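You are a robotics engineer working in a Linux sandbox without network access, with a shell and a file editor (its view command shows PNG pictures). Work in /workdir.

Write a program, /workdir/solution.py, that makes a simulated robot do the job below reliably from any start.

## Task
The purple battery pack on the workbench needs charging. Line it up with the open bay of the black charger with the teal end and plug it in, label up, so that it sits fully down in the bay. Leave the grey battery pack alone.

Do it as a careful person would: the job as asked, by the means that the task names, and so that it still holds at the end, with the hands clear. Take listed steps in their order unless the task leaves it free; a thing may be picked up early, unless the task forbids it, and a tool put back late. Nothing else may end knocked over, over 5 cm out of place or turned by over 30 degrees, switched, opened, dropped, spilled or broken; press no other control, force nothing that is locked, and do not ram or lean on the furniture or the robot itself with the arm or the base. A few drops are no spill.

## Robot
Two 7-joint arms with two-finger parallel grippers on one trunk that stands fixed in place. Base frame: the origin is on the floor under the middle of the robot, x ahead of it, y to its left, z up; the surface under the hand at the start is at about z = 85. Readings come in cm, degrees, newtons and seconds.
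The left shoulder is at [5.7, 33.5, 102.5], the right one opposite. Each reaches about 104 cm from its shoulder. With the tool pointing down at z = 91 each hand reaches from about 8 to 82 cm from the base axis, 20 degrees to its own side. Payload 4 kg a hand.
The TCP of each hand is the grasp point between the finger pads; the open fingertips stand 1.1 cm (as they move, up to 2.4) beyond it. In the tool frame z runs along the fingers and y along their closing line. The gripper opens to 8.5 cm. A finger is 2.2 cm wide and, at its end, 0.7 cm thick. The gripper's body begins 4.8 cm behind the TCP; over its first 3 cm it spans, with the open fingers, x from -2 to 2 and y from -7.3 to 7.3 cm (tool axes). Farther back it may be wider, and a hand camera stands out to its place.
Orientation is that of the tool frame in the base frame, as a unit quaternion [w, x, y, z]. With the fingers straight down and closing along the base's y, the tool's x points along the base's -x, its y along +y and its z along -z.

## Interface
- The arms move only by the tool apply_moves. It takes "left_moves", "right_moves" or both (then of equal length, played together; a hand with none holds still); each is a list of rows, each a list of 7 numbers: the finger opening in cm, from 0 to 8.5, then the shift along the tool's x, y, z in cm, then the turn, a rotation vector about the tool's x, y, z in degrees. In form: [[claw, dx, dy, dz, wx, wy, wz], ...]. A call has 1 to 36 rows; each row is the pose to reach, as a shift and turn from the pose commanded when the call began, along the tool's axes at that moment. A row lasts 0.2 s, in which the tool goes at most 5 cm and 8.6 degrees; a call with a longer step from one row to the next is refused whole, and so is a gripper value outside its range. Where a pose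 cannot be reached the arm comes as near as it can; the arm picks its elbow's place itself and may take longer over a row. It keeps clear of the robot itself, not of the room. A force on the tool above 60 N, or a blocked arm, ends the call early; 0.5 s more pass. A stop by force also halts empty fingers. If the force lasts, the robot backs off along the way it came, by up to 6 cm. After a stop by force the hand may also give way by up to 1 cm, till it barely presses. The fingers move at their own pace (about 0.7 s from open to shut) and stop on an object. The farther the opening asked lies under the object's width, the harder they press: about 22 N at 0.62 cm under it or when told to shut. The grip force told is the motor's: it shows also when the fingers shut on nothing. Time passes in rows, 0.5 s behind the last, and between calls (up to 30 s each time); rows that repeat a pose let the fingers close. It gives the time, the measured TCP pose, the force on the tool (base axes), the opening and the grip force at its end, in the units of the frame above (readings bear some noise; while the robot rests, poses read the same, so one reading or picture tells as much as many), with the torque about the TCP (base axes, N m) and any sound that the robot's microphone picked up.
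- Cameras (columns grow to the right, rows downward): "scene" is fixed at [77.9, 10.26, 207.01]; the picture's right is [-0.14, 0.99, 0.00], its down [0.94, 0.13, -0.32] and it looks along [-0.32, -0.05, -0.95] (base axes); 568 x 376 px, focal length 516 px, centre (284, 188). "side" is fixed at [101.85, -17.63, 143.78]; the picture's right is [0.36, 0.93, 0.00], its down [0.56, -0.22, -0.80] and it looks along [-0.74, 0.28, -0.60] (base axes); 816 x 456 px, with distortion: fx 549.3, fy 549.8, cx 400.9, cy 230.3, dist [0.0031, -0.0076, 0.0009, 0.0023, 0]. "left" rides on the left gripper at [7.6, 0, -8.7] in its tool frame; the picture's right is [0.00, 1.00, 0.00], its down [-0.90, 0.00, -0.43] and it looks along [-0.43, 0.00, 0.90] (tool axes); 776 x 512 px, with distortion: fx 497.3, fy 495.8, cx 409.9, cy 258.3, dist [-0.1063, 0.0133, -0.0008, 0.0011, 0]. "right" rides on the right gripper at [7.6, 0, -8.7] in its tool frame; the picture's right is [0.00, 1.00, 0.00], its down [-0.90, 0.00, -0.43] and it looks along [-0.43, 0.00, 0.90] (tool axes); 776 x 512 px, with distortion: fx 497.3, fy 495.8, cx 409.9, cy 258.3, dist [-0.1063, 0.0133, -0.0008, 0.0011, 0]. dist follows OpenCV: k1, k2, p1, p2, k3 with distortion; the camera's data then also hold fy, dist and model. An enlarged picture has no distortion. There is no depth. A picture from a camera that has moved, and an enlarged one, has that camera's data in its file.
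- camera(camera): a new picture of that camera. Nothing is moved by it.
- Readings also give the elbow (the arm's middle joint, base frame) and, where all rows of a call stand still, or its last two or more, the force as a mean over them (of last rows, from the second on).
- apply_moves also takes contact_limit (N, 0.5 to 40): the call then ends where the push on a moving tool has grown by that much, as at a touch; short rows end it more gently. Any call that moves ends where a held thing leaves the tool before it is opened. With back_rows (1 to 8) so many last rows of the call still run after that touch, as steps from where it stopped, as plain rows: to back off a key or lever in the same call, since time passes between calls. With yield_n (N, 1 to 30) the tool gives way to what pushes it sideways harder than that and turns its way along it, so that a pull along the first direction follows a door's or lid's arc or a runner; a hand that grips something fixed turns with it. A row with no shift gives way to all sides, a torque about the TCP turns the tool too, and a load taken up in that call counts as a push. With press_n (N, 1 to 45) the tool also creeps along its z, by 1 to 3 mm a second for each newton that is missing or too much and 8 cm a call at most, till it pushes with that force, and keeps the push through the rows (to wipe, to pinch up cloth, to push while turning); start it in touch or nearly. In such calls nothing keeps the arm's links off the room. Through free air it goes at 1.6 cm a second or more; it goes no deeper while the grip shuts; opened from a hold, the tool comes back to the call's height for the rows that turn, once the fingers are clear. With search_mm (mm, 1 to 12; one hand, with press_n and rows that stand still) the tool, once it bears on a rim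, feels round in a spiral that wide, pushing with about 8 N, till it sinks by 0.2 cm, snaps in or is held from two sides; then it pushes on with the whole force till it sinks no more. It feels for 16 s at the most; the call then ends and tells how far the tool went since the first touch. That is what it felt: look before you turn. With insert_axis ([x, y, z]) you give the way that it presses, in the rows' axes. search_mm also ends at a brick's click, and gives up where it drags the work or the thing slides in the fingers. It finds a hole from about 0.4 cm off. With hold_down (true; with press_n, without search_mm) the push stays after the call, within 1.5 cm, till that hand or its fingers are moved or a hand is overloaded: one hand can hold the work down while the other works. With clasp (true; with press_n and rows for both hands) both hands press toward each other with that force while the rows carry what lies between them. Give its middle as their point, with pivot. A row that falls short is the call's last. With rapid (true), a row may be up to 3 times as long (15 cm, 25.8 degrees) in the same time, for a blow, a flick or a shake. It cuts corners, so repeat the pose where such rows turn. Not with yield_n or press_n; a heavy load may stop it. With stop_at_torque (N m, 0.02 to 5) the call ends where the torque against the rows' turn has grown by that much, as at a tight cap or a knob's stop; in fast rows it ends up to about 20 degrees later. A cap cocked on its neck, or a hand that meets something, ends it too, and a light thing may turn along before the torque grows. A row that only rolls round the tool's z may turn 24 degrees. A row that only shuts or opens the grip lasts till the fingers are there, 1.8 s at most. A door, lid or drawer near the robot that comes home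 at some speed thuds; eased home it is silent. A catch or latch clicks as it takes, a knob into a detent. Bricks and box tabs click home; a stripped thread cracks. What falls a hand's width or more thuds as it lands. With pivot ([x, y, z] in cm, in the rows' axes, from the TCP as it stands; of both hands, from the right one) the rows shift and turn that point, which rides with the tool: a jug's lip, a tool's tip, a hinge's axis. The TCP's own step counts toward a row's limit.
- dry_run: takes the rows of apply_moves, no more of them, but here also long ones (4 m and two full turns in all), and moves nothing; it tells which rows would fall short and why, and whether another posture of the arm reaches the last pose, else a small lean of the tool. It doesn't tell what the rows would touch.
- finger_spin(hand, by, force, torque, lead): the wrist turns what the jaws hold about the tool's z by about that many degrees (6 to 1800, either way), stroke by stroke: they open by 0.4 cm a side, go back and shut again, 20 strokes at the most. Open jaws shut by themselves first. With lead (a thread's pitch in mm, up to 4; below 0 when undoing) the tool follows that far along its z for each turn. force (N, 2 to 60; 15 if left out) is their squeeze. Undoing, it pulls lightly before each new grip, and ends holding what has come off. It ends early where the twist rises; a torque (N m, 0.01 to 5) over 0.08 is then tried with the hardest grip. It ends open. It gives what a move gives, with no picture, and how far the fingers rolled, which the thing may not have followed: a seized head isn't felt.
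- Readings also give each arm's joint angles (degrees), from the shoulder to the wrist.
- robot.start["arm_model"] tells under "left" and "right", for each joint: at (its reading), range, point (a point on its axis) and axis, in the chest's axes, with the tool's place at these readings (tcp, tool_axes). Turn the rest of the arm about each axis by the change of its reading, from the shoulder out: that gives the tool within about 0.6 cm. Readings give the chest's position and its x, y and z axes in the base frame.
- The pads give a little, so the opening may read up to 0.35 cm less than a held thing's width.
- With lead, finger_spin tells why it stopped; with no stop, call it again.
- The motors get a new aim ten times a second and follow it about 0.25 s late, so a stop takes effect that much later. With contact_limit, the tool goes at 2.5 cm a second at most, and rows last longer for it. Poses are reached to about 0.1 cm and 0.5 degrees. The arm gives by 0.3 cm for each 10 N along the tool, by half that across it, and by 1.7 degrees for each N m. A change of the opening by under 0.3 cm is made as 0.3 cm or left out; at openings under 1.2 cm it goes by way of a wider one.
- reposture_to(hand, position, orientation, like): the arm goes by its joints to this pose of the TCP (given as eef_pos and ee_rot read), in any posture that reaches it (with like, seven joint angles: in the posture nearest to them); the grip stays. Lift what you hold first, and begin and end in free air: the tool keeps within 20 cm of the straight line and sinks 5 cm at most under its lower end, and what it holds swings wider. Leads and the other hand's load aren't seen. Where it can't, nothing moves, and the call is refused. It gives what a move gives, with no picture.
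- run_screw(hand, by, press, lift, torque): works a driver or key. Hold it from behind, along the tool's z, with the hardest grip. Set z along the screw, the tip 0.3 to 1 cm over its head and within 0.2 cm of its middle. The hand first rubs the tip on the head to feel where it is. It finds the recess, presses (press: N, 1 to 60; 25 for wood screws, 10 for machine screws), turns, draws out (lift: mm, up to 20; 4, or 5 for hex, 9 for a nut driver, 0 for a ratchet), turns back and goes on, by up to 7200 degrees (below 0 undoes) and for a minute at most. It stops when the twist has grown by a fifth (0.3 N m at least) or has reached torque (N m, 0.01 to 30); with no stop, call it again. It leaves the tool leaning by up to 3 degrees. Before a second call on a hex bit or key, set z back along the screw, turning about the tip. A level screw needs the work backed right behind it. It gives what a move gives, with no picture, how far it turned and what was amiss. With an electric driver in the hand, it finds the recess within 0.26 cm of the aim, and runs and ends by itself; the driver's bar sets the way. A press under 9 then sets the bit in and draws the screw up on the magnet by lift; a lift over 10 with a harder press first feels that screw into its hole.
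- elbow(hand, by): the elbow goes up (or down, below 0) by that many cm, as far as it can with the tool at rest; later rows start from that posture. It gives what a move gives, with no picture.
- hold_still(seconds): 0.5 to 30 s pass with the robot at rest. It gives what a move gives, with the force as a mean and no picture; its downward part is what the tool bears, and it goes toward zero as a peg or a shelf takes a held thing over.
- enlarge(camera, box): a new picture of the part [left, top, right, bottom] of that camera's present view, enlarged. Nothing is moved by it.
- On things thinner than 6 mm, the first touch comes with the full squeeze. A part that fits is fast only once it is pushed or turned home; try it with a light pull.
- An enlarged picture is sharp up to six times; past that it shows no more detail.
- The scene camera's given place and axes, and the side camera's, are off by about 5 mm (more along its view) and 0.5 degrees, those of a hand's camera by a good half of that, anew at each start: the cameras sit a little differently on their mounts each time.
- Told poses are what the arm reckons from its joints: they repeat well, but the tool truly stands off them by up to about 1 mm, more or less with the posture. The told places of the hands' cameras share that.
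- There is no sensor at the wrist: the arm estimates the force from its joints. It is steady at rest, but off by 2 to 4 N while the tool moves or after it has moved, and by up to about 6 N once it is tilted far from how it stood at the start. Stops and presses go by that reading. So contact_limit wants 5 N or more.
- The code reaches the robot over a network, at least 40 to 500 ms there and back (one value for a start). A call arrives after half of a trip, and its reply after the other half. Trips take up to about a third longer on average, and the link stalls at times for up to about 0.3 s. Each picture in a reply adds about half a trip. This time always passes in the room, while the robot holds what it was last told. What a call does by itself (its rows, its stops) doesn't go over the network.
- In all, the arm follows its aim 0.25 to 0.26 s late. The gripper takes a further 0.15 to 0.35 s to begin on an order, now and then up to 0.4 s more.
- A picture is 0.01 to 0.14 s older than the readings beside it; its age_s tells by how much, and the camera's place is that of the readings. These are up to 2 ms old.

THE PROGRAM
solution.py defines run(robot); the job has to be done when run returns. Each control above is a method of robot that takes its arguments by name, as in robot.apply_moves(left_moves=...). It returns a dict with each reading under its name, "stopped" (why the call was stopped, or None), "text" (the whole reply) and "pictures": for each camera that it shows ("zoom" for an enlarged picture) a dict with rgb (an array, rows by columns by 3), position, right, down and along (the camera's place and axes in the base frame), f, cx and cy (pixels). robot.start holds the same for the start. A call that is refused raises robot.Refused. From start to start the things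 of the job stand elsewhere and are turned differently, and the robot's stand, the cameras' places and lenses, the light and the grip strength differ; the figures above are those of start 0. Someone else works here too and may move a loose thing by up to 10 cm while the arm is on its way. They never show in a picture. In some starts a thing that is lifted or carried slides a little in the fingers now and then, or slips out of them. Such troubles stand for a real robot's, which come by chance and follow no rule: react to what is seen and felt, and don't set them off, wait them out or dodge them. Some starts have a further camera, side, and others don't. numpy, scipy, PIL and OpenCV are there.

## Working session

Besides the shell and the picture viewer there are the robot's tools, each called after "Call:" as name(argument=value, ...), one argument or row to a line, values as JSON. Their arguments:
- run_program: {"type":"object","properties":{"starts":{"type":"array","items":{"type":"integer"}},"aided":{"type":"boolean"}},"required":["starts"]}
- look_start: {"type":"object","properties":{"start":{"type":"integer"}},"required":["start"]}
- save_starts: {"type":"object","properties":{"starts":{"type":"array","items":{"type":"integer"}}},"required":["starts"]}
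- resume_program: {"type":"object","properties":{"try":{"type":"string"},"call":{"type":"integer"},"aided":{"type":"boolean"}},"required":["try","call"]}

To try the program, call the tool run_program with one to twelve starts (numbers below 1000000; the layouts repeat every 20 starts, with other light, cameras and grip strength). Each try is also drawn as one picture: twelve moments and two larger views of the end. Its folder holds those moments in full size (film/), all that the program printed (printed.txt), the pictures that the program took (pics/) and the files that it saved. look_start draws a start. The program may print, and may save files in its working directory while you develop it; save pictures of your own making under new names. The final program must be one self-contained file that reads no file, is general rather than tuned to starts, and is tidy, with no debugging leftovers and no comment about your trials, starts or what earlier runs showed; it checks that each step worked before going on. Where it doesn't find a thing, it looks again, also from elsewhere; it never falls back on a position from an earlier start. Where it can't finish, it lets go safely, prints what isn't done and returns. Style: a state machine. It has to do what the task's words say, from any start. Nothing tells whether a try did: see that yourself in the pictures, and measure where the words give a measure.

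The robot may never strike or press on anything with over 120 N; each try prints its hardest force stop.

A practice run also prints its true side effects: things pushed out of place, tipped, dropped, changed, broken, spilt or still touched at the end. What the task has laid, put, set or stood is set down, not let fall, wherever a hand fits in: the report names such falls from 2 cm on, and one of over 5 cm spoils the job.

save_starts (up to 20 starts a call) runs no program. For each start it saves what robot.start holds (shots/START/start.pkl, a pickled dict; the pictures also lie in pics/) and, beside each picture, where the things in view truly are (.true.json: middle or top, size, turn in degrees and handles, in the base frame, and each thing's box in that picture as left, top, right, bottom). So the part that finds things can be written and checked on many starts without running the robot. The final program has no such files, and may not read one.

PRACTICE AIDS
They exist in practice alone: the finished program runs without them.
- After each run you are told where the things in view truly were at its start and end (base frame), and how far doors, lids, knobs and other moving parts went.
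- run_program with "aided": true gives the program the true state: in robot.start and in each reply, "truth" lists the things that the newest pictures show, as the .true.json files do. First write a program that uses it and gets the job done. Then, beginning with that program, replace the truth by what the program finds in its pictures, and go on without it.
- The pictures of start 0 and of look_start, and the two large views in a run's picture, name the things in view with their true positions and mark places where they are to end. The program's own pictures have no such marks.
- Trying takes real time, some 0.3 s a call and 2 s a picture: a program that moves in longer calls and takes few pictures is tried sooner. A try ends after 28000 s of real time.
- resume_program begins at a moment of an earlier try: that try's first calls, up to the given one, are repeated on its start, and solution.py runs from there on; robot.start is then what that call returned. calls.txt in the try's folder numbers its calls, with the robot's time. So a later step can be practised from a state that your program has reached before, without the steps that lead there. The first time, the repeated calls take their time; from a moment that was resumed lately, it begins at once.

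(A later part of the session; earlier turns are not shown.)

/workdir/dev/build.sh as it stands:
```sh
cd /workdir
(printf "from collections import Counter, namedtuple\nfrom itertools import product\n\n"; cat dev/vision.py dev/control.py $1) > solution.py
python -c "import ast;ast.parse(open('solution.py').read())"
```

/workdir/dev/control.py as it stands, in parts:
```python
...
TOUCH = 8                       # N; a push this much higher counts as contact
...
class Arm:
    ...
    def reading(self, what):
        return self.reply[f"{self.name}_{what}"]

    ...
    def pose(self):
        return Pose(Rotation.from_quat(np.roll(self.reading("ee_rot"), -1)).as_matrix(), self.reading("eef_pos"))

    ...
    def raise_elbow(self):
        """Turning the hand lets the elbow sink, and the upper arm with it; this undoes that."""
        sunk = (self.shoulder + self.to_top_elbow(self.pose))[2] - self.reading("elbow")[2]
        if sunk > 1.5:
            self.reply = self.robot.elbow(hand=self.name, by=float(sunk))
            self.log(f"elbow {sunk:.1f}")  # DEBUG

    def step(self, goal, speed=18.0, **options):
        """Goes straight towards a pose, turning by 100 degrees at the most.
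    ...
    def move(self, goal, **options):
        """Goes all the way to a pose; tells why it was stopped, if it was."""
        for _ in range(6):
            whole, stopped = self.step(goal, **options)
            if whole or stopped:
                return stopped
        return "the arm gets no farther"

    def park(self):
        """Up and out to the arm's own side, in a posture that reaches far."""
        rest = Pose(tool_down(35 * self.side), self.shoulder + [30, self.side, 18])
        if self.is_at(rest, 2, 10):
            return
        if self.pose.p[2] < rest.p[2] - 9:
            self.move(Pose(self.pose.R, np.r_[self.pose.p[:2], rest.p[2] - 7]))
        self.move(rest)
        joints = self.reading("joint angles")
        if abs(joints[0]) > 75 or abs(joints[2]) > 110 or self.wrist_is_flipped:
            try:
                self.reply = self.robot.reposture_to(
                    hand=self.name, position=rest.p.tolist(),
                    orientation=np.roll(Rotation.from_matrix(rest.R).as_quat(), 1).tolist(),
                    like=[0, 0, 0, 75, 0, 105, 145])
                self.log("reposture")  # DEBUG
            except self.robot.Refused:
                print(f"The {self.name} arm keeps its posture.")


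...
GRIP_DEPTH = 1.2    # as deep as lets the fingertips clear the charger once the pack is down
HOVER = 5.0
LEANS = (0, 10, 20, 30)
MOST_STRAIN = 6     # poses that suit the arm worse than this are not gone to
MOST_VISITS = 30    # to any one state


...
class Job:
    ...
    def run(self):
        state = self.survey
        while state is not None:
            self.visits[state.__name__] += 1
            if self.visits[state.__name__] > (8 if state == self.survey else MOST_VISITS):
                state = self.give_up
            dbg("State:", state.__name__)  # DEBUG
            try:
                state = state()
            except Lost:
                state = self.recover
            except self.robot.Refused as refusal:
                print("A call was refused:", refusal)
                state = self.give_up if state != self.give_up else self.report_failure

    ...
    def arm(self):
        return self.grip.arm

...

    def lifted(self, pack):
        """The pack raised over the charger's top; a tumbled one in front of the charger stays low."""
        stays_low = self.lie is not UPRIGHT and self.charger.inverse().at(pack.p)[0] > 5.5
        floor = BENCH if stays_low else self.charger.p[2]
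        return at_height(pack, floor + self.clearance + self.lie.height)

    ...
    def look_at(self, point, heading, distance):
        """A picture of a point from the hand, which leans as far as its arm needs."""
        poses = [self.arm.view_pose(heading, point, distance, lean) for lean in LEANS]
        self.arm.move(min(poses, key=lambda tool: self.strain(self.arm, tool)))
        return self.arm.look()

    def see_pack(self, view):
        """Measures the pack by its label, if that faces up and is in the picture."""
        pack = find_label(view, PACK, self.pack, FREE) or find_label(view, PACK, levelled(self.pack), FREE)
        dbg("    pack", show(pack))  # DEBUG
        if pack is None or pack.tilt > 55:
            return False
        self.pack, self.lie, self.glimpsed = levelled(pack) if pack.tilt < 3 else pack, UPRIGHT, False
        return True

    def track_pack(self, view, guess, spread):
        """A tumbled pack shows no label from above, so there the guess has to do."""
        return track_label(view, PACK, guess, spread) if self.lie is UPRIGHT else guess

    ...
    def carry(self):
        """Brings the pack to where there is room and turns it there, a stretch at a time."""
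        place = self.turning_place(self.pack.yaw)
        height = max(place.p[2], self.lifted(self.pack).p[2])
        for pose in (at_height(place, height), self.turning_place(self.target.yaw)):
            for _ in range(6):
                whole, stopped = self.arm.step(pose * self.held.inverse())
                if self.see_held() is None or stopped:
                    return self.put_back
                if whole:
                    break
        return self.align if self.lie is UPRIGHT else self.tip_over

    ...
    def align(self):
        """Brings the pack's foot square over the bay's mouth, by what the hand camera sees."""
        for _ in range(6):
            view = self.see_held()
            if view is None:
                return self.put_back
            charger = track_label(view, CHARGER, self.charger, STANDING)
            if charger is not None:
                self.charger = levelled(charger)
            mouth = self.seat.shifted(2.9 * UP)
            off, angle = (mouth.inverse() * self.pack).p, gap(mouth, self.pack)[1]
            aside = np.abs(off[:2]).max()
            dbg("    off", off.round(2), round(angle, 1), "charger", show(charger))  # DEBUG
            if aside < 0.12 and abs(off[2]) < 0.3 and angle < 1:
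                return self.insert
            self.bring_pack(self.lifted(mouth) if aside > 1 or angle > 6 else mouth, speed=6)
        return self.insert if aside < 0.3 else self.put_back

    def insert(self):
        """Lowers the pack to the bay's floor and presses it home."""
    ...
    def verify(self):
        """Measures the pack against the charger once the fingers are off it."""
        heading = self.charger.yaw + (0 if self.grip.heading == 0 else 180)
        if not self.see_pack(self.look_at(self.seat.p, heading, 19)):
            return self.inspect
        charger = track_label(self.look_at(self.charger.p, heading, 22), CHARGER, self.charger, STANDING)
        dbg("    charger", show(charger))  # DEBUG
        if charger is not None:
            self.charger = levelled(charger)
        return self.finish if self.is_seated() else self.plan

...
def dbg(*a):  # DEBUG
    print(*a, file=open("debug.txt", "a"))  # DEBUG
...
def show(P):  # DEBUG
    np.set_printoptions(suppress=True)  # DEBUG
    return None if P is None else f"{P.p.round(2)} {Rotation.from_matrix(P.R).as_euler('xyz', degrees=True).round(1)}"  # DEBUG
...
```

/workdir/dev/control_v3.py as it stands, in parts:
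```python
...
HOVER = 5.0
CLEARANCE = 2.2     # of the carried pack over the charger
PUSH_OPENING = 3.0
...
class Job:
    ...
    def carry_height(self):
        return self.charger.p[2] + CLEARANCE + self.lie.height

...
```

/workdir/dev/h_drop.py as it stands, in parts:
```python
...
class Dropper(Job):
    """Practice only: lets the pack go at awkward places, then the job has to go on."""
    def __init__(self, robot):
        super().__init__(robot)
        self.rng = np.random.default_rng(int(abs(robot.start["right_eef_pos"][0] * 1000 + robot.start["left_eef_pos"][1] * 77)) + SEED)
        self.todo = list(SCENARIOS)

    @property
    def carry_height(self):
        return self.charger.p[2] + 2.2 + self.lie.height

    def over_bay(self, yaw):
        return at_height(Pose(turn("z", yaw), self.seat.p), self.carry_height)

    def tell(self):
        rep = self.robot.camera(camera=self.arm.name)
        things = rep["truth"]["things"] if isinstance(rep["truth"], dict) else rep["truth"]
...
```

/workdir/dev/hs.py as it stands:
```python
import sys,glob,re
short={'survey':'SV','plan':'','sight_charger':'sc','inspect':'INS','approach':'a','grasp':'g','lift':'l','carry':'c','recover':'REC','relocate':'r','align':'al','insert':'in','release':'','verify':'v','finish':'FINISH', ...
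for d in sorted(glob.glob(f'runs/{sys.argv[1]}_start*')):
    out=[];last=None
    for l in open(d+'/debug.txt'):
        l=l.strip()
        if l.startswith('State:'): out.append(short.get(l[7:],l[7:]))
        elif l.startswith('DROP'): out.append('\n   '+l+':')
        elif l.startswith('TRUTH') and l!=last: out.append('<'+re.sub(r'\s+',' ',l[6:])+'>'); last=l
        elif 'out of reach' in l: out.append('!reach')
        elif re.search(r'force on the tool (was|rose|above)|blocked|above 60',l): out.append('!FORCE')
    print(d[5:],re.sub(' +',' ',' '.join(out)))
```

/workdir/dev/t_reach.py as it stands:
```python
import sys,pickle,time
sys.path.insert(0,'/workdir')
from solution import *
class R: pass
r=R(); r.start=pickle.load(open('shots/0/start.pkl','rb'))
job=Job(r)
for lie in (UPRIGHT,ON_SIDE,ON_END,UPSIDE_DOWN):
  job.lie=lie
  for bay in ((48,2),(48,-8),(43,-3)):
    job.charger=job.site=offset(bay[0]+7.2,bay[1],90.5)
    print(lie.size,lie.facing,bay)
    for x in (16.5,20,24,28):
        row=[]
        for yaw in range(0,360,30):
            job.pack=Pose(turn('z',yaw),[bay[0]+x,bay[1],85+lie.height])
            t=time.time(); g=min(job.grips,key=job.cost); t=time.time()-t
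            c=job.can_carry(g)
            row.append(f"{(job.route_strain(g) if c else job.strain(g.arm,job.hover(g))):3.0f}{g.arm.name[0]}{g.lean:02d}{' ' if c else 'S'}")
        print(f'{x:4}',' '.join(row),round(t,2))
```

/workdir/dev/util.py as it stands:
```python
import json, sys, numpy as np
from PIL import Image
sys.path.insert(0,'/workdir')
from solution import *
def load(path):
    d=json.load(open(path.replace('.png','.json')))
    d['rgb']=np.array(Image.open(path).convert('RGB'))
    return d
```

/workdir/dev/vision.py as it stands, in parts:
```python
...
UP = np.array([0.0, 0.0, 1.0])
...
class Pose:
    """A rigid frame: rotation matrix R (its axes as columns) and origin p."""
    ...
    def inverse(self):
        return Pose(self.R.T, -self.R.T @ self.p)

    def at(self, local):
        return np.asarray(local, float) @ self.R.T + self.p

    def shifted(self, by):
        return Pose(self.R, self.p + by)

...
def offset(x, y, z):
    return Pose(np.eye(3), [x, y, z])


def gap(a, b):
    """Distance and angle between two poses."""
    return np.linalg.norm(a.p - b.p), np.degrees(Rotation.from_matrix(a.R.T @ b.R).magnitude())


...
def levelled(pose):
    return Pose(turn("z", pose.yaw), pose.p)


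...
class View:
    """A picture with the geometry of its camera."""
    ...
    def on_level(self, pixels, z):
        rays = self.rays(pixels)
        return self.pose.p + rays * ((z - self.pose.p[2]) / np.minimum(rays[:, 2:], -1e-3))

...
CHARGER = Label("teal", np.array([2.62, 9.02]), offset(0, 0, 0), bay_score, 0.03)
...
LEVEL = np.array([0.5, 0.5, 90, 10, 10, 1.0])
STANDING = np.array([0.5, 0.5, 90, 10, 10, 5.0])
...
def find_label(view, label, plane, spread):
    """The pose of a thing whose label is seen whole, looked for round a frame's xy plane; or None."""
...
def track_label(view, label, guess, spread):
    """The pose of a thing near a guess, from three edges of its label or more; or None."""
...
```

```bash
cd /workdir && python - <<'E'
p='dev/control.py'
s=open(p).read()
def rep(a,b,n=1):
    global s
    assert s.count(a)==n,(a,s.count(a))
    s=s.replace(a,b)
def between(a,b,new):
    global s
    i=s.index(a); j=s.index(b,i)
    s=s[:i]+new+s[j:]
between('    @property\n    def clearance','    def lifted','')
s=s.replace('self.clearance','CLEARANCE')
rep('HOVER = 5.0\n','HOVER = 5.0\nCLEARANCE = 3.5     # under the carried pack: if it slips, it is out of the fingers before it lands\n')
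rep('MOST_VISITS = 30    # to any one state\n','MOST_VISITS = {"survey": 8, "slide": 8}     # 30 to any other state\n')
rep('(8 if state == self.survey else MOST_VISITS)','MOST_VISITS.get(state.__name__, 30)')
rep('''        """Turning the hand lets the elbow sink, and the upper arm with it; this undoes that."""
''','''        """Turning the hand lets the elbow sink, and the upper arm with it; this undoes that,
        unless the wrist is so straight that it would flip."""
''')
rep('''        if sunk > 1.5:''','''        if sunk > 1.5 and abs(self.reading("joint angles")[5]) > 30:''')
rep('''        self.move(rest)
''','''        self.move(Pose(self.pose.R, rest.p) if self.wrist_is_flipped else rest)
''')
rep('''.shifted(CLEARANCE * UP), speed=12)''','''.shifted(CLEARANCE * UP), contact_limit=2 * TOUCH)''')
rep('''        """Measures the pack by its label, if that faces up and is in the picture."""
''','''        """Measures the pack by its label, if that faces up and is in the picture. Also notices
        if the charger has been pushed."""
        charger = find_label(view, CHARGER, self.charger, STANDING)
        if charger is not None and 0.8 < gap(charger, self.charger)[0] < 12:
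            dbg("    charger moved", show(charger))  # DEBUG
            self.charger = levelled(charger)
''')
rep('''    def track_pack(self''','''    def see_charger(self, view):
        charger = track_label(view, CHARGER, self.charger, STANDING) or find_label(view, CHARGER, self.charger, STANDING)
        dbg("    charger", show(charger))  # DEBUG
        if charger is not None:
            self.charger = levelled(charger)

    def track_pack(self''')
rep('''            charger = track_label(view, CHARGER, self.charger, STANDING)
            if charger is not None:
                self.charger = levelled(charger)
''','''            self.see_charger(view)
''')
rep(''', round(angle, 1), "charger", show(charger))''',''', round(angle, 1))''')
rep('''        charger = track_label(self.look_at(self.charger.p, heading, 22), CHARGER, self.charger, STANDING)
        dbg("    charger", show(charger))  # DEBUG
        if charger is not None:
            self.charger = levelled(charger)
''','''        self.see_charger(self.look_at(self.charger.p, heading, 22))
''')
rep('''self.arm.step(pose * self.held.inverse())''','''self.arm.step(pose * self.held.inverse(), speed=14)''')
open(p,'w').write(s)
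p='dev/h_drop.py'
s=open(p).read()
s=s.replace('2.2 + self.lie.height','CLEARANCE + self.lie.height')
open(p,'w').write(s)
E
sed -i "s/        elif 'out of reach' in l/        elif 'charger moved' in l: out.append('!MOVED'+l[13:34])\n        elif 'reposture' in l: out.append('!REPOSTURE')\n        elif 'out of reach' in l/; s/blocked|above 60/blocked|passed its limit|leant/" dev/hs.py
sed -i 's/^SCENARIOS = .*/SCENARIOS = ["edge", "bay", "any", "edge", "any"]/; s/^SEED = .*/SEED = 3/' dev/h_drop.py; sh dev/build.sh dev/h_drop.py; python dev/t_reach.py | head -16
```

```text
[9.3 6.6 5.4] [0 0 1] (48, 2)
16.5   0l00    0l00    0l00    0l00    0l00    0l00    0l00    0l00    0l00    0l00    0l00    0l00  0.06
  20   0r10    0l10    0r10    0l10    0l10    0l10    0l10    0r10    0r10    0l10    0l10    0l10  0.06
  24   0r20    0l20    0r20    1l30    0l20    0l10    1r20    0r20    0r20    1l30    0l20    0l10  0.06
  28   0l20    0r20    0r30    0r20S   0l30    0l20    3l20    0r20    0r30    0r20S   0l30    0l20  0.06
[9.3 6.6 5.4] [0 0 1] (48, -8)
16.5   0r00    0r00    0r00    0r00    0r00    0r00    0r00    0r00    0r00    0r00    0r00    0r00  0.06
  20   0r00    0r00    0r00    0r00    0r00    0r00    0r00    0r00    0r00    0r00    0r00    0r00  0.06
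  24   0r10    0r10    0r10    0r20    6l20    0l20    0r10    0r10    0r10    0r20    0l30    0r10  0.06
  28   0r20    0r20    0r20    0r20S   0r20S   0r20S   0r20S   1r20    0r20    0r20S   0l30    0r20  0.06
[9.3 6.6 5.4] [0 0 1] (43, -3)
16.5   0r00    0r00    0l00    0r00    0r00    0r00    0r00    0l00    0l00    0r00    0l00    0l00  0.06
  20   0r00    0r00    0r00    0r00    0r00    0r00    0r00    0r00    0r00    0r00    0r00    0r00  0.05
  24   0r10    0r10    0r10    1r20    0l20    1l10    0r10    0r10    0r10    1r20    0l20    0r10  0.06
  28   0r20    0r20    0r20    0r20S   0l30    0l20    0l20    0r20    0r20    0r20S   0l30    0l20  0.03
[9.3 5.4 6.6] [ 0 -1  0] (48, 2)
```

Call:
run_program(
  starts=[17],
  aided=true,
)

```text
start 17: the program ran to its end; ended at 409 s after 252 calls; force stops 0; side effects: none; picture: runs/019_start17/film.png
truly, at the start (base frame, cm): purple battery pack middle [65.8, 1.0, 87.7], turned 133.0 degrees; charger bay top [48.0, 2.0, 88.0], turned 90.0 degrees; oil jug middle [51.0, -18.0, 90.5], turned -180.0 degrees; battery charger plug middle [35.2, 11.0, 97.0], turned 90.0 degrees; disc sander plug middle [35.2, 37.0, 97.0], turned 90.0 degrees; new deal batten middle [40.0, -27.0, 86.7], turned 90.0 degrees; beeswax block middle [58.0, -10.0, 86.1], turned 90.0 degrees; battery charger middle [50.0, 2.0, 87.7], turned 90.0 degrees; hand brush middle [65.5, -25.0, 88.9], turned 90.0 degrees; disc sander middle [63.5, 31.6, 97.6], turned 90.0 degrees; disc sander cord middle [40.1, 34.8, 87.2]; battery charger cord middle [38.2, 8.2, 87.4]; sanding disc middle [66.0, 31.0, 99.5], turned to -0.0 degrees (shut 0.0, open 360.0); oil pot middle [54.0, -33.0, 87.5], turned 90.0 degrees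; scouring sponge middle [73.0, -10.0, 86.6]; paint brush middle [74.0, -26.0, 85.8], turned 90.0 degrees
truly, at the end (base frame, cm): purple battery pack middle [48.1, 2.0, 90.8], turned 90.0 degrees; charger bay top [48.0, 2.0, 88.0], turned 90.0 degrees; disc sander plug middle [35.2, 37.0, 97.0], turned 90.0 degrees; battery charger plug middle [35.2, 11.0, 97.0], turned 90.0 degrees; disc sander cord middle [40.1, 34.8, 87.2]; new deal batten middle [40.0, -27.0, 86.7], turned 90.0 degrees; disc sander middle [63.5, 31.6, 97.6], turned 90.0 degrees; sanding disc middle [66.0, 31.0, 99.5], turned to -0.0 degrees (shut 0.0, open 360.0); oil jug middle [51.0, -18.0, 90.5], turned -180.0 degrees; oil pot middle [54.0, -33.0, 87.5], turned 90.0 degrees; battery charger cord middle [38.2, 8.2, 87.4]; rough pine board middle [50.0, -55.0, 85.9], turned 90.0 degrees; hand brush middle [65.5, -25.0, 88.9], turned 90.0 degrees
truly, parts that move: sanding disc turns from 0 (shut) to 360 (open) degrees: -0 at the start, -0 to -0 on the way, -0 at the end; moisture meter key slides from 0 (shut) to 2 (open) mm: -0 at the start, -0 to -0 on the way, -0 at the end
The pack slipped out of the fingers.
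The pack slipped out of the fingers.
The pack slipped out of the fingers.
The pack slipped out of the fingers.
The pack slipped out of the fingers.
The purple pack sits fully down in the charger, label up, its arrow to the teal end.
```

```bash
cd /workdir && python dev/hs.py 019 | sed -E 's/(!reach )+/!reach /g' | cut -c1-600; sh dev/build.sh
```

```text
019_start17 SV sc <[17.6 -0.9 87.7] yaw 133.0 tilt 0> a g l c 
 DROP edge [9.3 6.6 5.4] 10.7 -0.0 66: REC r INS <[17. -0.1 88.3] yaw 170.0 tilt 90> a g l c TIP INS !reach <[28.4 0.3 88.3] yaw 1.0 tilt 90> a SLIDE r INS <[19.2 0.3 88.3] yaw 3.0 tilt 90> a r INS <[15. 5.8 88.3] yaw -6.0 tilt 90> a g l c TIP INS <[21.4 0.2 87.7] yaw 180.0 tilt 0> a g l c 
 DROP bay [9.3 6.6 5.4] 0.8 -0.1 1: REC r <[ 0.3 0. 92. ] yaw 87.0 tilt 17> a g l c 
 DROP any [9.3 6.6 5.4] 9.1 -0.1 12: REC r <[ 8.9 0.1 93.2] yaw 100.0 tilt 0> a g l c 
 DROP edge [9.3 6.6 5.4] 9.0 1.4 28: REC r <[ 8.4 2.3 93.2] yaw 120.0 tilt 0> a g l c 
 DROP any [9.3 6.6 5.4] 3.8 -0.7 30: REC r <[ 3. 0.1 93. ] yaw 122.0 tilt 6> a g l c al in v FINISH
```

Call:
run_program(
  starts=[300,301,302,303,304,305,306,316],
)

```text
start 300: the program ran to its end; ended at 67 s after 41 calls; force stops 0; side effects: none; picture: runs/020_start300/film.png
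truly, at the start (base frame, cm): purple battery pack middle [63.6, -0.2, 87.7], turned 4.0 degrees; charger bay top [48.0, 2.0, 88.0], turned 90.0 degrees; battery charger plug middle [35.2, 11.0, 97.0], turned 90.0 degrees; battery charger cord middle [38.2, 8.3, 87.4]; oil jug middle [51.0, -18.0, 90.5], turned -180.0 degrees; battery charger middle [50.0, 2.0, 87.7], turned 90.0 degrees; disc sander plug middle [35.2, 37.0, 97.0], turned 90.0 degrees; disc sander middle [63.5, 31.7, 97.6], turned 90.0 degrees; new deal batten middle [40.0, -27.0, 86.7], turned 90.0 degrees; sanding disc middle [65.9, 31.0, 99.5], turned to -0.0 degrees (shut 0.0, open 360.0); disc sander cord middle [40.0, 34.8, 87.2]; beeswax block middle [58.0, -10.0, 86.1], turned 90.0 degrees; hand brush middle [65.5, -24.9, 88.9], turned 90.0 degrees; oil pot middle [54.0, -33.0, 87.5], turned 90.0 degrees; scouring sponge middle [73.0, -10.0, 86.6]; stirring stick middle [76.0, 11.5, 85.2], turned 90.0 degrees
truly, at the end (base frame, cm): purple battery pack middle [48.1, 2.0, 90.8], turned 90.0 degrees; charger bay top [48.1, 2.0, 88.0], turned 90.0 degrees; disc sander plug middle [35.2, 37.0, 97.0], turned 90.0 degrees; battery charger plug middle [35.2, 11.0, 97.0], turned 90.0 degrees; disc sander cord middle [40.0, 34.8, 87.2]; new deal batten middle [40.0, -27.0, 86.7], turned 90.0 degrees; disc sander middle [63.5, 31.7, 97.6], turned 90.0 degrees; sanding disc middle [65.9, 31.0, 99.5], turned to -0.0 degrees (shut 0.0, open 360.0); oil jug middle [51.0, -18.0, 90.5], turned -180.0 degrees; oil pot middle [54.0, -33.0, 87.5], turned 90.0 degrees; battery charger cord middle [38.2, 8.3, 87.4]; rough pine board middle [50.0, -55.0, 85.9], turned 90.0 degrees; hand brush middle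 [65.5, -24.9, 88.9], turned 90.0 degrees
truly, parts that move: sanding disc turns from 0 (shut) to 360 (open) degrees: -0 at the start, -0 to -0 on the way, -0 at the end
The purple pack sits fully down in the charger, label up, its arrow to the teal end.

start 301: the program ran to its end; ended at 64 s after 38 calls; force stops 0; side effects: none; picture: runs/020_start301/film.png
truly, at the start (base frame, cm): purple battery pack middle [67.0, -0.7, 87.7], turned -1.0 degrees; charger bay top [48.0, -3.0, 88.0], turned 90.0 degrees; battery charger plug middle [35.2, 6.0, 97.0], turned 90.0 degrees; disc sander plug middle [35.2, 32.0, 97.0], turned 90.0 degrees; battery charger cord middle [38.2, 3.2, 87.4]; disc sander middle [63.5, 26.6, 97.6], turned 90.0 degrees; sanding disc middle [66.0, 26.0, 99.5], turned to -0.0 degrees (shut 0.0, open 360.0); disc sander cord middle [40.1, 29.8, 87.2]; battery charger middle [50.0, -3.0, 87.7], turned 90.0 degrees; oil jug middle [51.0, -23.0, 90.5], turned -180.0 degrees; new deal batten middle [40.0, -32.0, 86.7], turned 90.0 degrees; beeswax block middle [58.0, -15.0, 86.1], turned 90.0 degrees; hand brush middle [65.5, -30.0, 88.9], turned 90.0 degrees; stirring stick middle [76.0, 6.5, 85.2], turned 90.0 degrees; oil pot middle [54.0, -38.0, 87.5], turned 90.0 degrees
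truly, at the end (base frame, cm): purple battery pack middle [48.1, -3.0, 90.8], turned 90.0 degrees; charger bay top [48.1, -3.0, 88.0], turned 90.0 degrees; disc sander plug middle [35.2, 32.0, 97.0], turned 90.0 degrees; disc sander cord middle [40.1, 29.8, 87.2]; new deal batten middle [40.0, -32.0, 86.7], turned 90.0 degrees; oil jug middle [51.0, -23.0, 90.5], turned -180.0 degrees; disc sander middle [63.5, 26.6, 97.6], turned 90.0 degrees; battery charger plug middle [35.2, 6.0, 97.0], turned 90.0 degrees; sanding disc middle [66.0, 26.0, 99.5], turned to -0.0 degrees (shut 0.0, open 360.0); oil pot middle [54.0, -38.0, 87.5], turned 90.0 degrees; hand brush middle [65.5, -30.0, 88.9], turned 90.0 degrees
truly, parts that move: sanding disc turns from 0 (shut) to 360 (open) degrees: -0 at the start, -0 to -0 on the way, -0 at the end; moisture meter key slides from 0 (shut) to 2 (open) mm: -0 at the start, -0 to -0 on the way, -0 at the end
The purple pack sits fully down in the charger, label up, its arrow to the teal end.

start 302: the program ran to its end; ended at 164 s after 94 calls; force stops 0; side effects: none; picture: runs/020_start302/film.png
truly, at the start (base frame, cm): purple battery pack middle [65.5, -0.5, 87.7], turned 98.0 degrees; charger bay top [48.1, -3.0, 88.0], turned 90.0 degrees; battery charger plug middle [35.2, 6.0, 97.0], turned 90.0 degrees; disc sander plug middle [35.2, 32.0, 97.0], turned 90.0 degrees; oil jug middle [51.0, -23.0, 90.5], turned -180.0 degrees; disc sander middle [63.5, 26.7, 97.6], turned 90.0 degrees; battery charger cord middle [38.2, 3.3, 87.4]; sanding disc middle [65.9, 26.0, 99.5], turned to -0.0 degrees (shut 0.0, open 360.0); disc sander cord middle [40.0, 29.8, 87.2]; battery charger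 middle [50.0, -3.0, 87.7], turned 90.0 degrees; beeswax block middle [58.0, -15.0, 86.1], turned 90.0 degrees; new deal batten middle [40.0, -32.0, 86.7], turned 90.0 degrees; hand brush middle [65.5, -29.9, 88.9], turned 90.0 degrees; oil pot middle [54.0, -38.0, 87.5], turned 90.0 degrees; scouring sponge middle [73.0, -15.0, 86.6]; stirring stick middle [76.0, 6.5, 85.2], turned 90.0 degrees
truly, at the end (base frame, cm): purple battery pack middle [63.3, -1.8, 87.7], turned 94.0 degrees; charger bay top [48.1, -3.0, 88.0], turned 90.0 degrees; disc sander plug middle [35.2, 32.0, 97.0], turned 90.0 degrees; disc sander cord middle [40.0, 29.8, 87.2]; new deal batten middle [40.0, -32.0, 86.7], turned 90.0 degrees; oil jug middle [51.0, -23.0, 90.5], turned -180.0 degrees; disc sander middle [63.5, 26.7, 97.6], turned 90.0 degrees; battery charger plug middle [35.2, 6.0, 97.0], turned 90.0 degrees; sanding disc middle [65.9, 26.0, 99.5], turned to -0.0 degrees (shut 0.0, open 360.0); oil pot middle [54.0, -38.0, 87.5], turned 90.0 degrees; hand brush middle [65.5, -29.9, 88.9], turned 90.0 degrees
truly, parts that move: sanding disc turns from 0 (shut) to 360 (open) degrees: -0 at the start, -0 to -0 on the way, -0 at the end; moisture meter key slides from 0 (shut) to 2 (open) mm: -0 at the start, -0 to -0 on the way, -0 at the end
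Not done: the purple pack is not seated in the charger.

start 303: the program ran to its end; ended at 73 s after 41 calls; force stops 0; side effects: none; picture: runs/020_start303/film.png
truly, at the start (base frame, cm): purple battery pack middle [63.0, 1.4, 87.7], turned 37.0 degrees; charger bay top [43.0, 2.0, 88.0], turned 90.0 degrees; battery charger plug middle [30.2, 11.0, 97.0], turned 90.0 degrees; oil jug middle [46.0, -18.0, 90.5], turned -180.0 degrees; sanding disc middle [60.9, 31.0, 99.5], turned to -0.0 degrees (shut 0.0, open 360.0); disc sander middle [58.5, 31.7, 97.6], turned 90.0 degrees; disc sander plug middle [30.2, 37.0, 97.0], turned 90.0 degrees; new deal batten middle [35.0, -27.0, 86.7], turned 90.0 degrees; battery charger cord middle [33.2, 8.3, 87.4]; hand brush middle [60.5, -24.9, 88.9], turned 90.0 degrees; oil pot middle [49.0, -33.0, 87.5], turned 90.0 degrees; battery charger middle [45.0, 2.0, 87.7], turned 90.0 degrees; beeswax block middle [53.0, -10.0, 86.1], turned 90.0 degrees; disc sander cord middle [35.0, 34.8, 87.2]; scouring sponge middle [68.0, -10.0, 86.6]; paint brush middle [69.0, -26.0, 85.8], turned 90.0 degrees
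truly, at the end (base frame, cm): purple battery pack middle [43.1, 2.0, 90.8], turned 90.0 degrees; charger bay top [43.1, 2.0, 88.0], turned 90.0 degrees; disc sander plug middle [30.2, 37.0, 97.0], turned 90.0 degrees; disc sander middle [58.5, 31.7, 97.6], turned 90.0 degrees; sanding disc middle [60.9, 31.0, 99.5], turned to -0.0 degrees (shut 0.0, open 360.0); battery charger plug middle [30.2, 11.0, 97.0], turned 90.0 degrees; disc sander cord middle [35.0, 34.8, 87.2]; new deal batten middle [35.0, -27.0, 86.7], turned 90.0 degrees; oil jug middle [46.0, -18.0, 90.5], turned -180.0 degrees; oil pot middle [49.0, -33.0, 87.5], turned 90.0 degrees; hand brush middle [60.5, -24.9, 88.9], turned 90.0 degrees; rough pine board middle [45.0, -55.0, 85.9], turned 90.0 degrees; battery charger cord middle [33.2, 8.3, 87.4]
truly, parts that move: sanding disc turns from 0 (shut) to 360 (open) degrees: -0 at the start, -0 to -0 on the way, -0 at the end; moisture meter key slides from 0 (shut) to 2 (open) mm: -0 at the start, -0 to -0 on the way, -0 at the end
The purple pack sits fully down in the charger, label up, its arrow to the teal end.

start 304: the program ran to its end; ended at 78 s after 40 calls; force stops 0; side effects: none; picture: runs/020_start304/film.png
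truly, at the start (base frame, cm): purple battery pack middle [67.9, -6.3, 87.7], turned 34.0 degrees; charger bay top [48.1, -8.0, 88.0], turned 90.0 degrees; battery charger plug middle [35.2, 1.0, 97.0], turned 90.0 degrees; disc sander plug middle [35.2, 27.0, 97.0], turned 90.0 degrees; disc sander middle [63.5, 21.7, 97.6], turned 90.0 degrees; disc sander cord middle [40.0, 24.8, 87.2]; battery charger cord middle [38.2, -1.7, 87.4]; sanding disc middle [66.0, 21.0, 99.5], turned to -0.0 degrees (shut 0.0, open 360.0); oil jug middle [51.0, -28.0, 90.5], turned -180.0 degrees; battery charger middle [50.0, -8.0, 87.7], turned 90.0 degrees; new deal batten middle [40.0, -37.0, 86.7], turned 90.0 degrees; beeswax block middle [58.0, -20.0, 86.1], turned 90.0 degrees; hand brush middle [65.5, -34.9, 88.9], turned 90.0 degrees; oil pot middle [54.0, -43.0, 87.5], turned 90.0 degrees; stirring stick middle [76.0, 1.5, 85.2], turned 90.0 degrees; scouring sponge middle [73.0, -20.0, 86.6]
truly, at the end (base frame, cm): purple battery pack middle [48.1, -7.9, 90.8], turned 90.0 degrees; charger bay top [48.1, -8.0, 88.0], turned 90.0 degrees; disc sander plug middle [35.2, 27.0, 97.0], turned 90.0 degrees; new deal batten middle [40.0, -37.0, 86.7], turned 90.0 degrees; oil jug middle [51.0, -28.0, 90.5], turned -180.0 degrees; disc sander cord middle [40.0, 24.8, 87.2]; disc sander middle [63.5, 21.7, 97.6], turned 90.0 degrees; sanding disc middle [66.0, 21.0, 99.5], turned to -0.0 degrees (shut 0.0, open 360.0); oil pot middle [54.0, -43.0, 87.5], turned 90.0 degrees; battery charger plug middle [35.2, 1.0, 97.0], turned 90.0 degrees; hand brush middle [65.5, -34.9, 88.9], turned 90.0 degrees; beeswax block middle [58.0, -20.0, 86.1], turned 90.0 degrees; battery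 charger middle [50.0, -8.0, 87.7], turned 90.0 degrees
truly, parts that move: sanding disc turns from 0 (shut) to 360 (open) degrees: -0 at the start, -0 to -0 on the way, -0 at the end; moisture meter key slides from 0 (shut) to 2 (open) mm: -0 at the start, -0 to -0 on the way, -0 at the end
The purple pack sits fully down in the charger, label up, its arrow to the teal end.

start 305: the program ran to its end; ended at 85 s after 45 calls; force stops 0; side effects: none; picture: runs/020_start305/film.png
truly, at the start (base frame, cm): purple battery pack middle [66.5, -0.5, 87.7], turned -30.0 degrees; charger bay top [48.1, -3.0, 88.0], turned 90.0 degrees; battery charger plug middle [35.2, 6.0, 97.0], turned 90.0 degrees; disc sander plug middle [35.2, 32.0, 97.0], turned 90.0 degrees; disc sander middle [63.5, 26.7, 97.6], turned 90.0 degrees; sanding disc middle [65.9, 26.0, 99.5], turned to -0.0 degrees (shut 0.0, open 360.0); battery charger cord middle [38.2, 3.3, 87.4]; disc sander cord middle [40.0, 29.8, 87.2]; oil jug middle [51.0, -23.0, 90.5], turned -180.0 degrees; battery charger middle [50.0, -3.0, 87.7], turned 90.0 degrees; new deal batten middle [40.0, -32.0, 86.7], turned 90.0 degrees; beeswax block middle [58.0, -15.0, 86.1], turned 90.0 degrees; hand brush middle [65.5, -29.9, 88.9], turned 90.0 degrees; oil pot middle [54.0, -38.0, 87.5], turned 90.0 degrees; stirring stick middle [76.0, 6.5, 85.2], turned 90.0 degrees
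truly, at the end (base frame, cm): purple battery pack middle [48.0, -2.9, 90.8], turned 90.0 degrees; charger bay top [48.1, -3.0, 88.0], turned 90.0 degrees; disc sander plug middle [35.2, 32.0, 97.0], turned 90.0 degrees; disc sander cord middle [40.0, 29.8, 87.2]; new deal batten middle [40.0, -32.0, 86.7], turned 90.0 degrees; oil jug middle [51.0, -23.0, 90.5], turned -180.0 degrees; disc sander middle [63.5, 26.7, 97.6], turned 90.0 degrees; battery charger plug middle [35.2, 6.0, 97.0], turned 90.0 degrees; sanding disc middle [65.9, 26.0, 99.5], turned to -0.0 degrees (shut 0.0, open 360.0); oil pot middle [54.0, -38.0, 87.5], turned 90.0 degrees; hand brush middle [65.5, -29.9, 88.9], turned 90.0 degrees
truly, parts that move: sanding disc turns from 0 (shut) to 360 (open) degrees: -0 at the start, -0 to -0 on the way, -0 at the end; moisture meter key slides from 0 (shut) to 2 (open) mm: -0 at the start, -0 to -0 on the way, -0 at the end
The purple pack sits fully down in the charger, label up, its arrow to the teal end.

start 306: the program ran to its end; ended at 77 s after 43 calls; force stops 0; side effects: none; picture: runs/020_start306/film.png
truly, at the start (base frame, cm): purple battery pack middle [61.5, 8.0, 87.7], turned -89.0 degrees; charger bay top [48.1, -3.0, 88.0], turned 90.0 degrees; oil jug middle [51.0, -23.0, 90.5], turned -180.0 degrees; battery charger plug middle [35.2, 6.0, 97.0], turned 90.0 degrees; battery charger middle [50.0, -3.0, 87.7], turned 90.0 degrees; disc sander plug middle [35.2, 32.0, 97.0], turned 90.0 degrees; beeswax block middle [58.0, -15.0, 86.1], turned 90.0 degrees; new deal batten middle [40.0, -32.0, 86.7], turned 90.0 degrees; battery charger cord middle [38.2, 3.3, 87.4]; hand brush middle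 [65.5, -29.9, 88.9], turned 90.0 degrees; oil pot middle [54.0, -38.0, 87.5], turned 90.0 degrees; disc sander cord middle [40.0, 29.8, 87.2]; scouring sponge middle [73.0, -15.0, 86.6]; disc sander middle [63.5, 26.7, 97.6], turned 90.0 degrees; sanding disc middle [65.9, 26.0, 99.5], turned to -0.0 degrees (shut 0.0, open 360.0); paint brush middle [74.0, -31.0, 85.8], turned 90.0 degrees
truly, at the end (base frame, cm): purple battery pack middle [48.1, -3.0, 90.8], turned 90.0 degrees; charger bay top [48.1, -3.0, 88.0], turned 90.0 degrees; disc sander plug middle [35.2, 32.0, 97.0], turned 90.0 degrees; disc sander cord middle [40.0, 29.8, 87.2]; new deal batten middle [40.0, -32.0, 86.7], turned 90.0 degrees; oil jug middle [51.0, -23.0, 90.5], turned -180.0 degrees; disc sander middle [63.5, 26.7, 97.6], turned 90.0 degrees; battery charger plug middle [35.2, 6.0, 97.0], turned 90.0 degrees; sanding disc middle [65.9, 26.0, 99.5], turned to -0.0 degrees (shut 0.0, open 360.0); oil pot middle [54.0, -38.0, 87.5], turned 90.0 degrees; hand brush middle [65.5, -29.9, 88.9], turned 90.0 degrees
truly, parts that move: sanding disc turns from 0 (shut) to 360 (open) degrees: -0 at the start, -0 to -0 on the way, -0 at the end
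The purple pack sits fully down in the charger, label up, its arrow to the teal end.

start 316: the program ran to its end; ended at 38 s after 21 calls; force stops 0; side effects: none; picture: runs/020_start316/film.png
truly, at the start (base frame, cm): purple battery pack middle [50.8, 8.3, 87.7], turned 94.0 degrees; charger bay top [48.0, -3.0, 88.0], turned 90.0 degrees; disc sander plug middle [35.2, 32.0, 97.0], turned 90.0 degrees; oil jug middle [51.0, -23.0, 90.5], turned -180.0 degrees; battery charger plug middle [35.2, 6.0, 97.0], turned 90.0 degrees; battery charger middle [50.0, -3.0, 87.7], turned 90.0 degrees; beeswax block middle [58.0, -15.0, 86.1], turned 90.0 degrees; battery charger cord middle [38.2, 3.2, 87.4]; disc sander cord middle [40.1, 29.8, 87.2]; disc sander middle [63.5, 26.6, 97.6], turned 90.0 degrees; new deal batten middle [40.0, -32.0, 86.7], turned 90.0 degrees; sanding disc middle [66.0, 26.0, 99.5], turned to -0.0 degrees (shut 0.0, open 360.0); hand brush middle [65.5, -30.0, 88.9], turned 90.0 degrees; oil pot middle [54.0, -38.0, 87.5], turned 90.0 degrees; scouring sponge middle [73.0, -15.0, 86.6]; paint brush middle [74.0, -31.0, 85.8], turned 90.0 degrees
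truly, at the end (base frame, cm): purple battery pack middle [50.8, 8.3, 87.7], turned 94.0 degrees; charger bay top [48.0, -3.0, 88.0], turned 90.0 degrees; disc sander plug middle [35.2, 32.0, 97.0], turned 90.0 degrees; disc sander cord middle [40.1, 29.8, 87.2]; new deal batten middle [40.0, -32.0, 86.7], turned 90.0 degrees; oil jug middle [51.0, -23.0, 90.5], turned -180.0 degrees; disc sander middle [63.5, 26.6, 97.6], turned 90.0 degrees; battery charger plug middle [35.2, 6.0, 97.0], turned 90.0 degrees; sanding disc middle [66.0, 26.0, 99.5], turned to -0.0 degrees (shut 0.0, open 360.0); oil pot middle [54.0, -38.0, 87.5], turned 90.0 degrees; hand brush middle [65.5, -30.0, 88.9], turned 90.0 degrees; beeswax block middle [58.0, -15.0, 86.1], turned 90.0 degrees
truly, parts that move: sanding disc turns from 0 (shut) to 360 (open) degrees: -0 at the start, -0 to -0 on the way, -0 at the end
Not done: the purple pack is not seated in the charger.
```

```bash
cd /workdir && cat > dev/brief.py <<'E'
import sys,re
L=open(sys.argv[1]+'/debug.txt').read().split('\n')
a,b=int(sys.argv[2]),int(sys.argv[3])
for l in L[a:b]:
    if re.match(r'\s+[\d.]+ (left|right)',l):
        if len(sys.argv)<5: continue
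        l=re.sub(r'\] \[[-0-9., ]+\] E \[[-0-9., ]+\]',']',l); l=re.sub(r'the commanded pose.*?(got|one)|None \[\]|\(\w+ hand\)','',l)
    print(re.sub(r'\s+',' ',l)[:170])
E
python dev/brief.py runs/020_start302 0 75; echo ------; python dev/brief.py runs/020_start316 0 36
```

```text
State: survey
 pack [65.69 -0.81 91.12] [ 0. -0. 7.5] charger [55.51 -3.27 91.05] [ 0. 0. -0.]
State: plan
 grip left 0 0 30.7
State: sight_charger
 charger [55.36 -2.99 90.6 ] [-0. 0.3 -0. ]
 charger [55.15 -3.4 90.57] [-0. -0.1 -0. ]
 error [0.2 0.06 0.1 ]
State: plan
 grip left 0 0 28.0
State: approach
 pack [65.5 -0.66 90.34] [-0.2 -0.1 7.6]
 pack [65.5 -0.66 90.34] [-0.1 -0.1 7.6]
State: slide
 way [-0.77645714 -2.89777748 0. ]
State: relocate
 pack [64.89 -3.58 90.35] [-0.1 -0.1 7.2]
 seat [16.83 -0.38 -3.15] [0. 0. 7.2]
State: plan
 grip left 180 10 28.9
State: approach
 pack [64.88 -3.6 90.38] [-0. 0.3 7.1]
State: slide
 way [-2.12132034 2.12132034 0. ]
State: relocate
 pack [62.84 -1.67 90.35] [-0.2 0.2 4.8]
 seat [14.78 1.53 -3.15] [0. 0. 4.8]
State: plan
 grip left 180 10 28.5
State: approach
 pack [62.87 -1.69 90.34] [-0. 0.2 4.7]
State: slide
 way [ 2.12132034 -2.12132034 0. ]
State: relocate
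 pack [65.02 -3.87 90.36] [-0.1 0.3 4. ]
 seat [16.96 -0.67 -3.14] [0. 0. 4.]
State: plan
 grip left 180 10 28.7
State: approach
 pack [65.02 -3.88 90.35] [-0. 0.2 4. ]
State: slide
 way [-1.5 2.59807621 0. ]
------
State: survey
 pack [50.61 8.94 90.57] [0. 0. 4.6] charger [55.13 -2.18 90.58] [-0. -0. 0.5]
State: plan
 grip left 180 0 37.3
State: sight_charger
 charger [55.75 -3.08 89.69] [ 0. -0. 0.1]
 charger [54.99 -3.02 89.71] [-0. 0.1 0.1]
 error [ 0.03 -0. -0.87]
State: plan
 grip left 180 0 33.6
State: survey
 pack [50.61 8.94 90.57] [0. 0. 4.7] charger [55.13 -2.18 90.58] [-0. -0. 0.5]
State: plan
 grip left 180 0 35.3
State: survey
 pack [50.61 8.94 90.56] [0. 0. 4.6] charger [55.13 -2.18 90.58] [-0. -0. 0.5]
State: plan
 grip left 180 0 35.3
State: survey
 pack [50.61 8.94 90.56] [0. 0. 4.6] charger [55.13 -2.18 90.6 ] [-0. -0. 0.5]
State: plan
 grip left 180 0 35.3
State: survey
 pack [50.61 8.94 90.56] [0. 0. 4.6] charger [55.13 -2.18 90.58] [-0. -0. 0.5]
State: plan
```

```bash
cd /workdir && cat > dev/t_sander.py <<'E'
import sys,glob; sys.path.insert(0,'dev')
from util import *
ims=[]
for d in sys.argv[1:]:
    f=sorted(glob.glob(d+'/pics/*scene.png'))[-1]
    v=View(load(f))
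    teal = cv2.morphologyEx(v.masks["teal"], cv2.MORPH_OPEN, np.ones((7, 7)))
    im=v.rgb.astype(np.uint8).copy(); im[teal>0]=(255,0,0); ims.append(im)
    P=v.on_level(4*np.argwhere(teal[::4,::4])[:,::-1],90.5)
    c=find_label(v,CHARGER,offset(0,0,90.5),LEVEL); L=c.inverse().at(P)
    L=L[(np.linalg.norm(L[:,:2],axis=1)>9)&(L[:,0]>-15)]
    print(d,len(L),L.min(0).round(1),L.max(0).round(1))
Image.fromarray(np.hstack([cv2.resize(i,(568,376)) for i in ims])).save('/tmp/sander.png')
E
python dev/t_sander.py runs/020_start302 runs/020_start316
```

```text
runs/020_start302 1365 [-13.5 -51.1  -0.6] [24.5 47.7 -0.5]
runs/020_start316 1259 [-12.9  -3.5  -0.1] [15.5 42.5 -0.1]
```

View /tmp/sander.png

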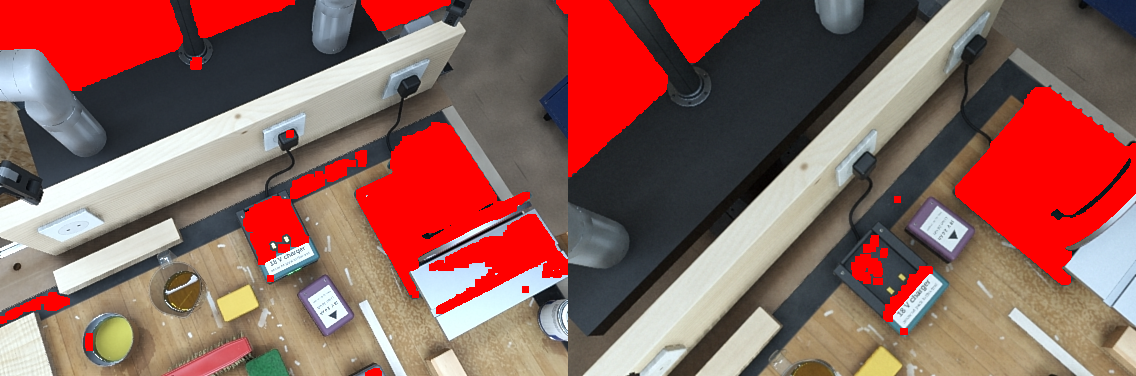

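```bash
cd /workdir && cat > dev/t_sander.py <<'E'
import sys,glob; sys.path.insert(0,'dev')
from util import *
fs=[sorted(glob.glob(d+'/pics/*scene.png'))[0] for d in sorted(glob.glob('runs/0[02]*_start[123]??'))+sorted(glob.glob('shots/*')) if glob.glob(d+'/pics/*scene.png')]
for thr in (0.35,0.5):
  rows=[]
  for f in fs:
    v=View(load(f))
    c=find_label(v,CHARGER,offset(0,0,90.5),LEVEL)
    if c is None: continue
    teal = cv2.morphologyEx(v.masks["teal"]*(v.tints["teal"]>thr), cv2.MORPH_OPEN, np.ones((7, 7)))
    if not teal.any(): print('none',f); continue
    L=c.inverse().at(v.on_level(4*np.argwhere(teal[::4,::4])[:,::-1],90.5))
    L=L[(np.abs(L[:,1])>8)&(L[:,0]>-15)]
    if len(L)==0: print('none',f); continue
    rows.append(np.r_[len(L),L.min(0)[:2],L.max(0)[:2]])
    if L[:,1].min()<14: print(thr,f,rows[-1].round(1))
  rows=np.array(rows); print(thr,len(rows),np.percentile(rows,[0,50,100],axis=0).round(1))
E
python dev/t_sander.py
```

```text
0.35 64 [[ 3.000e+01 -1.290e+01  1.630e+01 -9.000e-01  2.590e+01]
 [ 6.200e+02 -9.900e+00  1.750e+01  1.130e+01  4.210e+01]
 [ 1.216e+03 -3.000e-01  2.340e+01  1.740e+01  4.790e+01]]
none runs/005_start105/pics/000_scene.png
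none runs/007_start105/pics/000_scene.png
0.5 62 [[   4.   -12.3   17.    -8.    25.5]
 [ 181.5   -8.9   21.1    8.2   39.9]
 [1001.     6.1   37.1   16.    45.7]]
```

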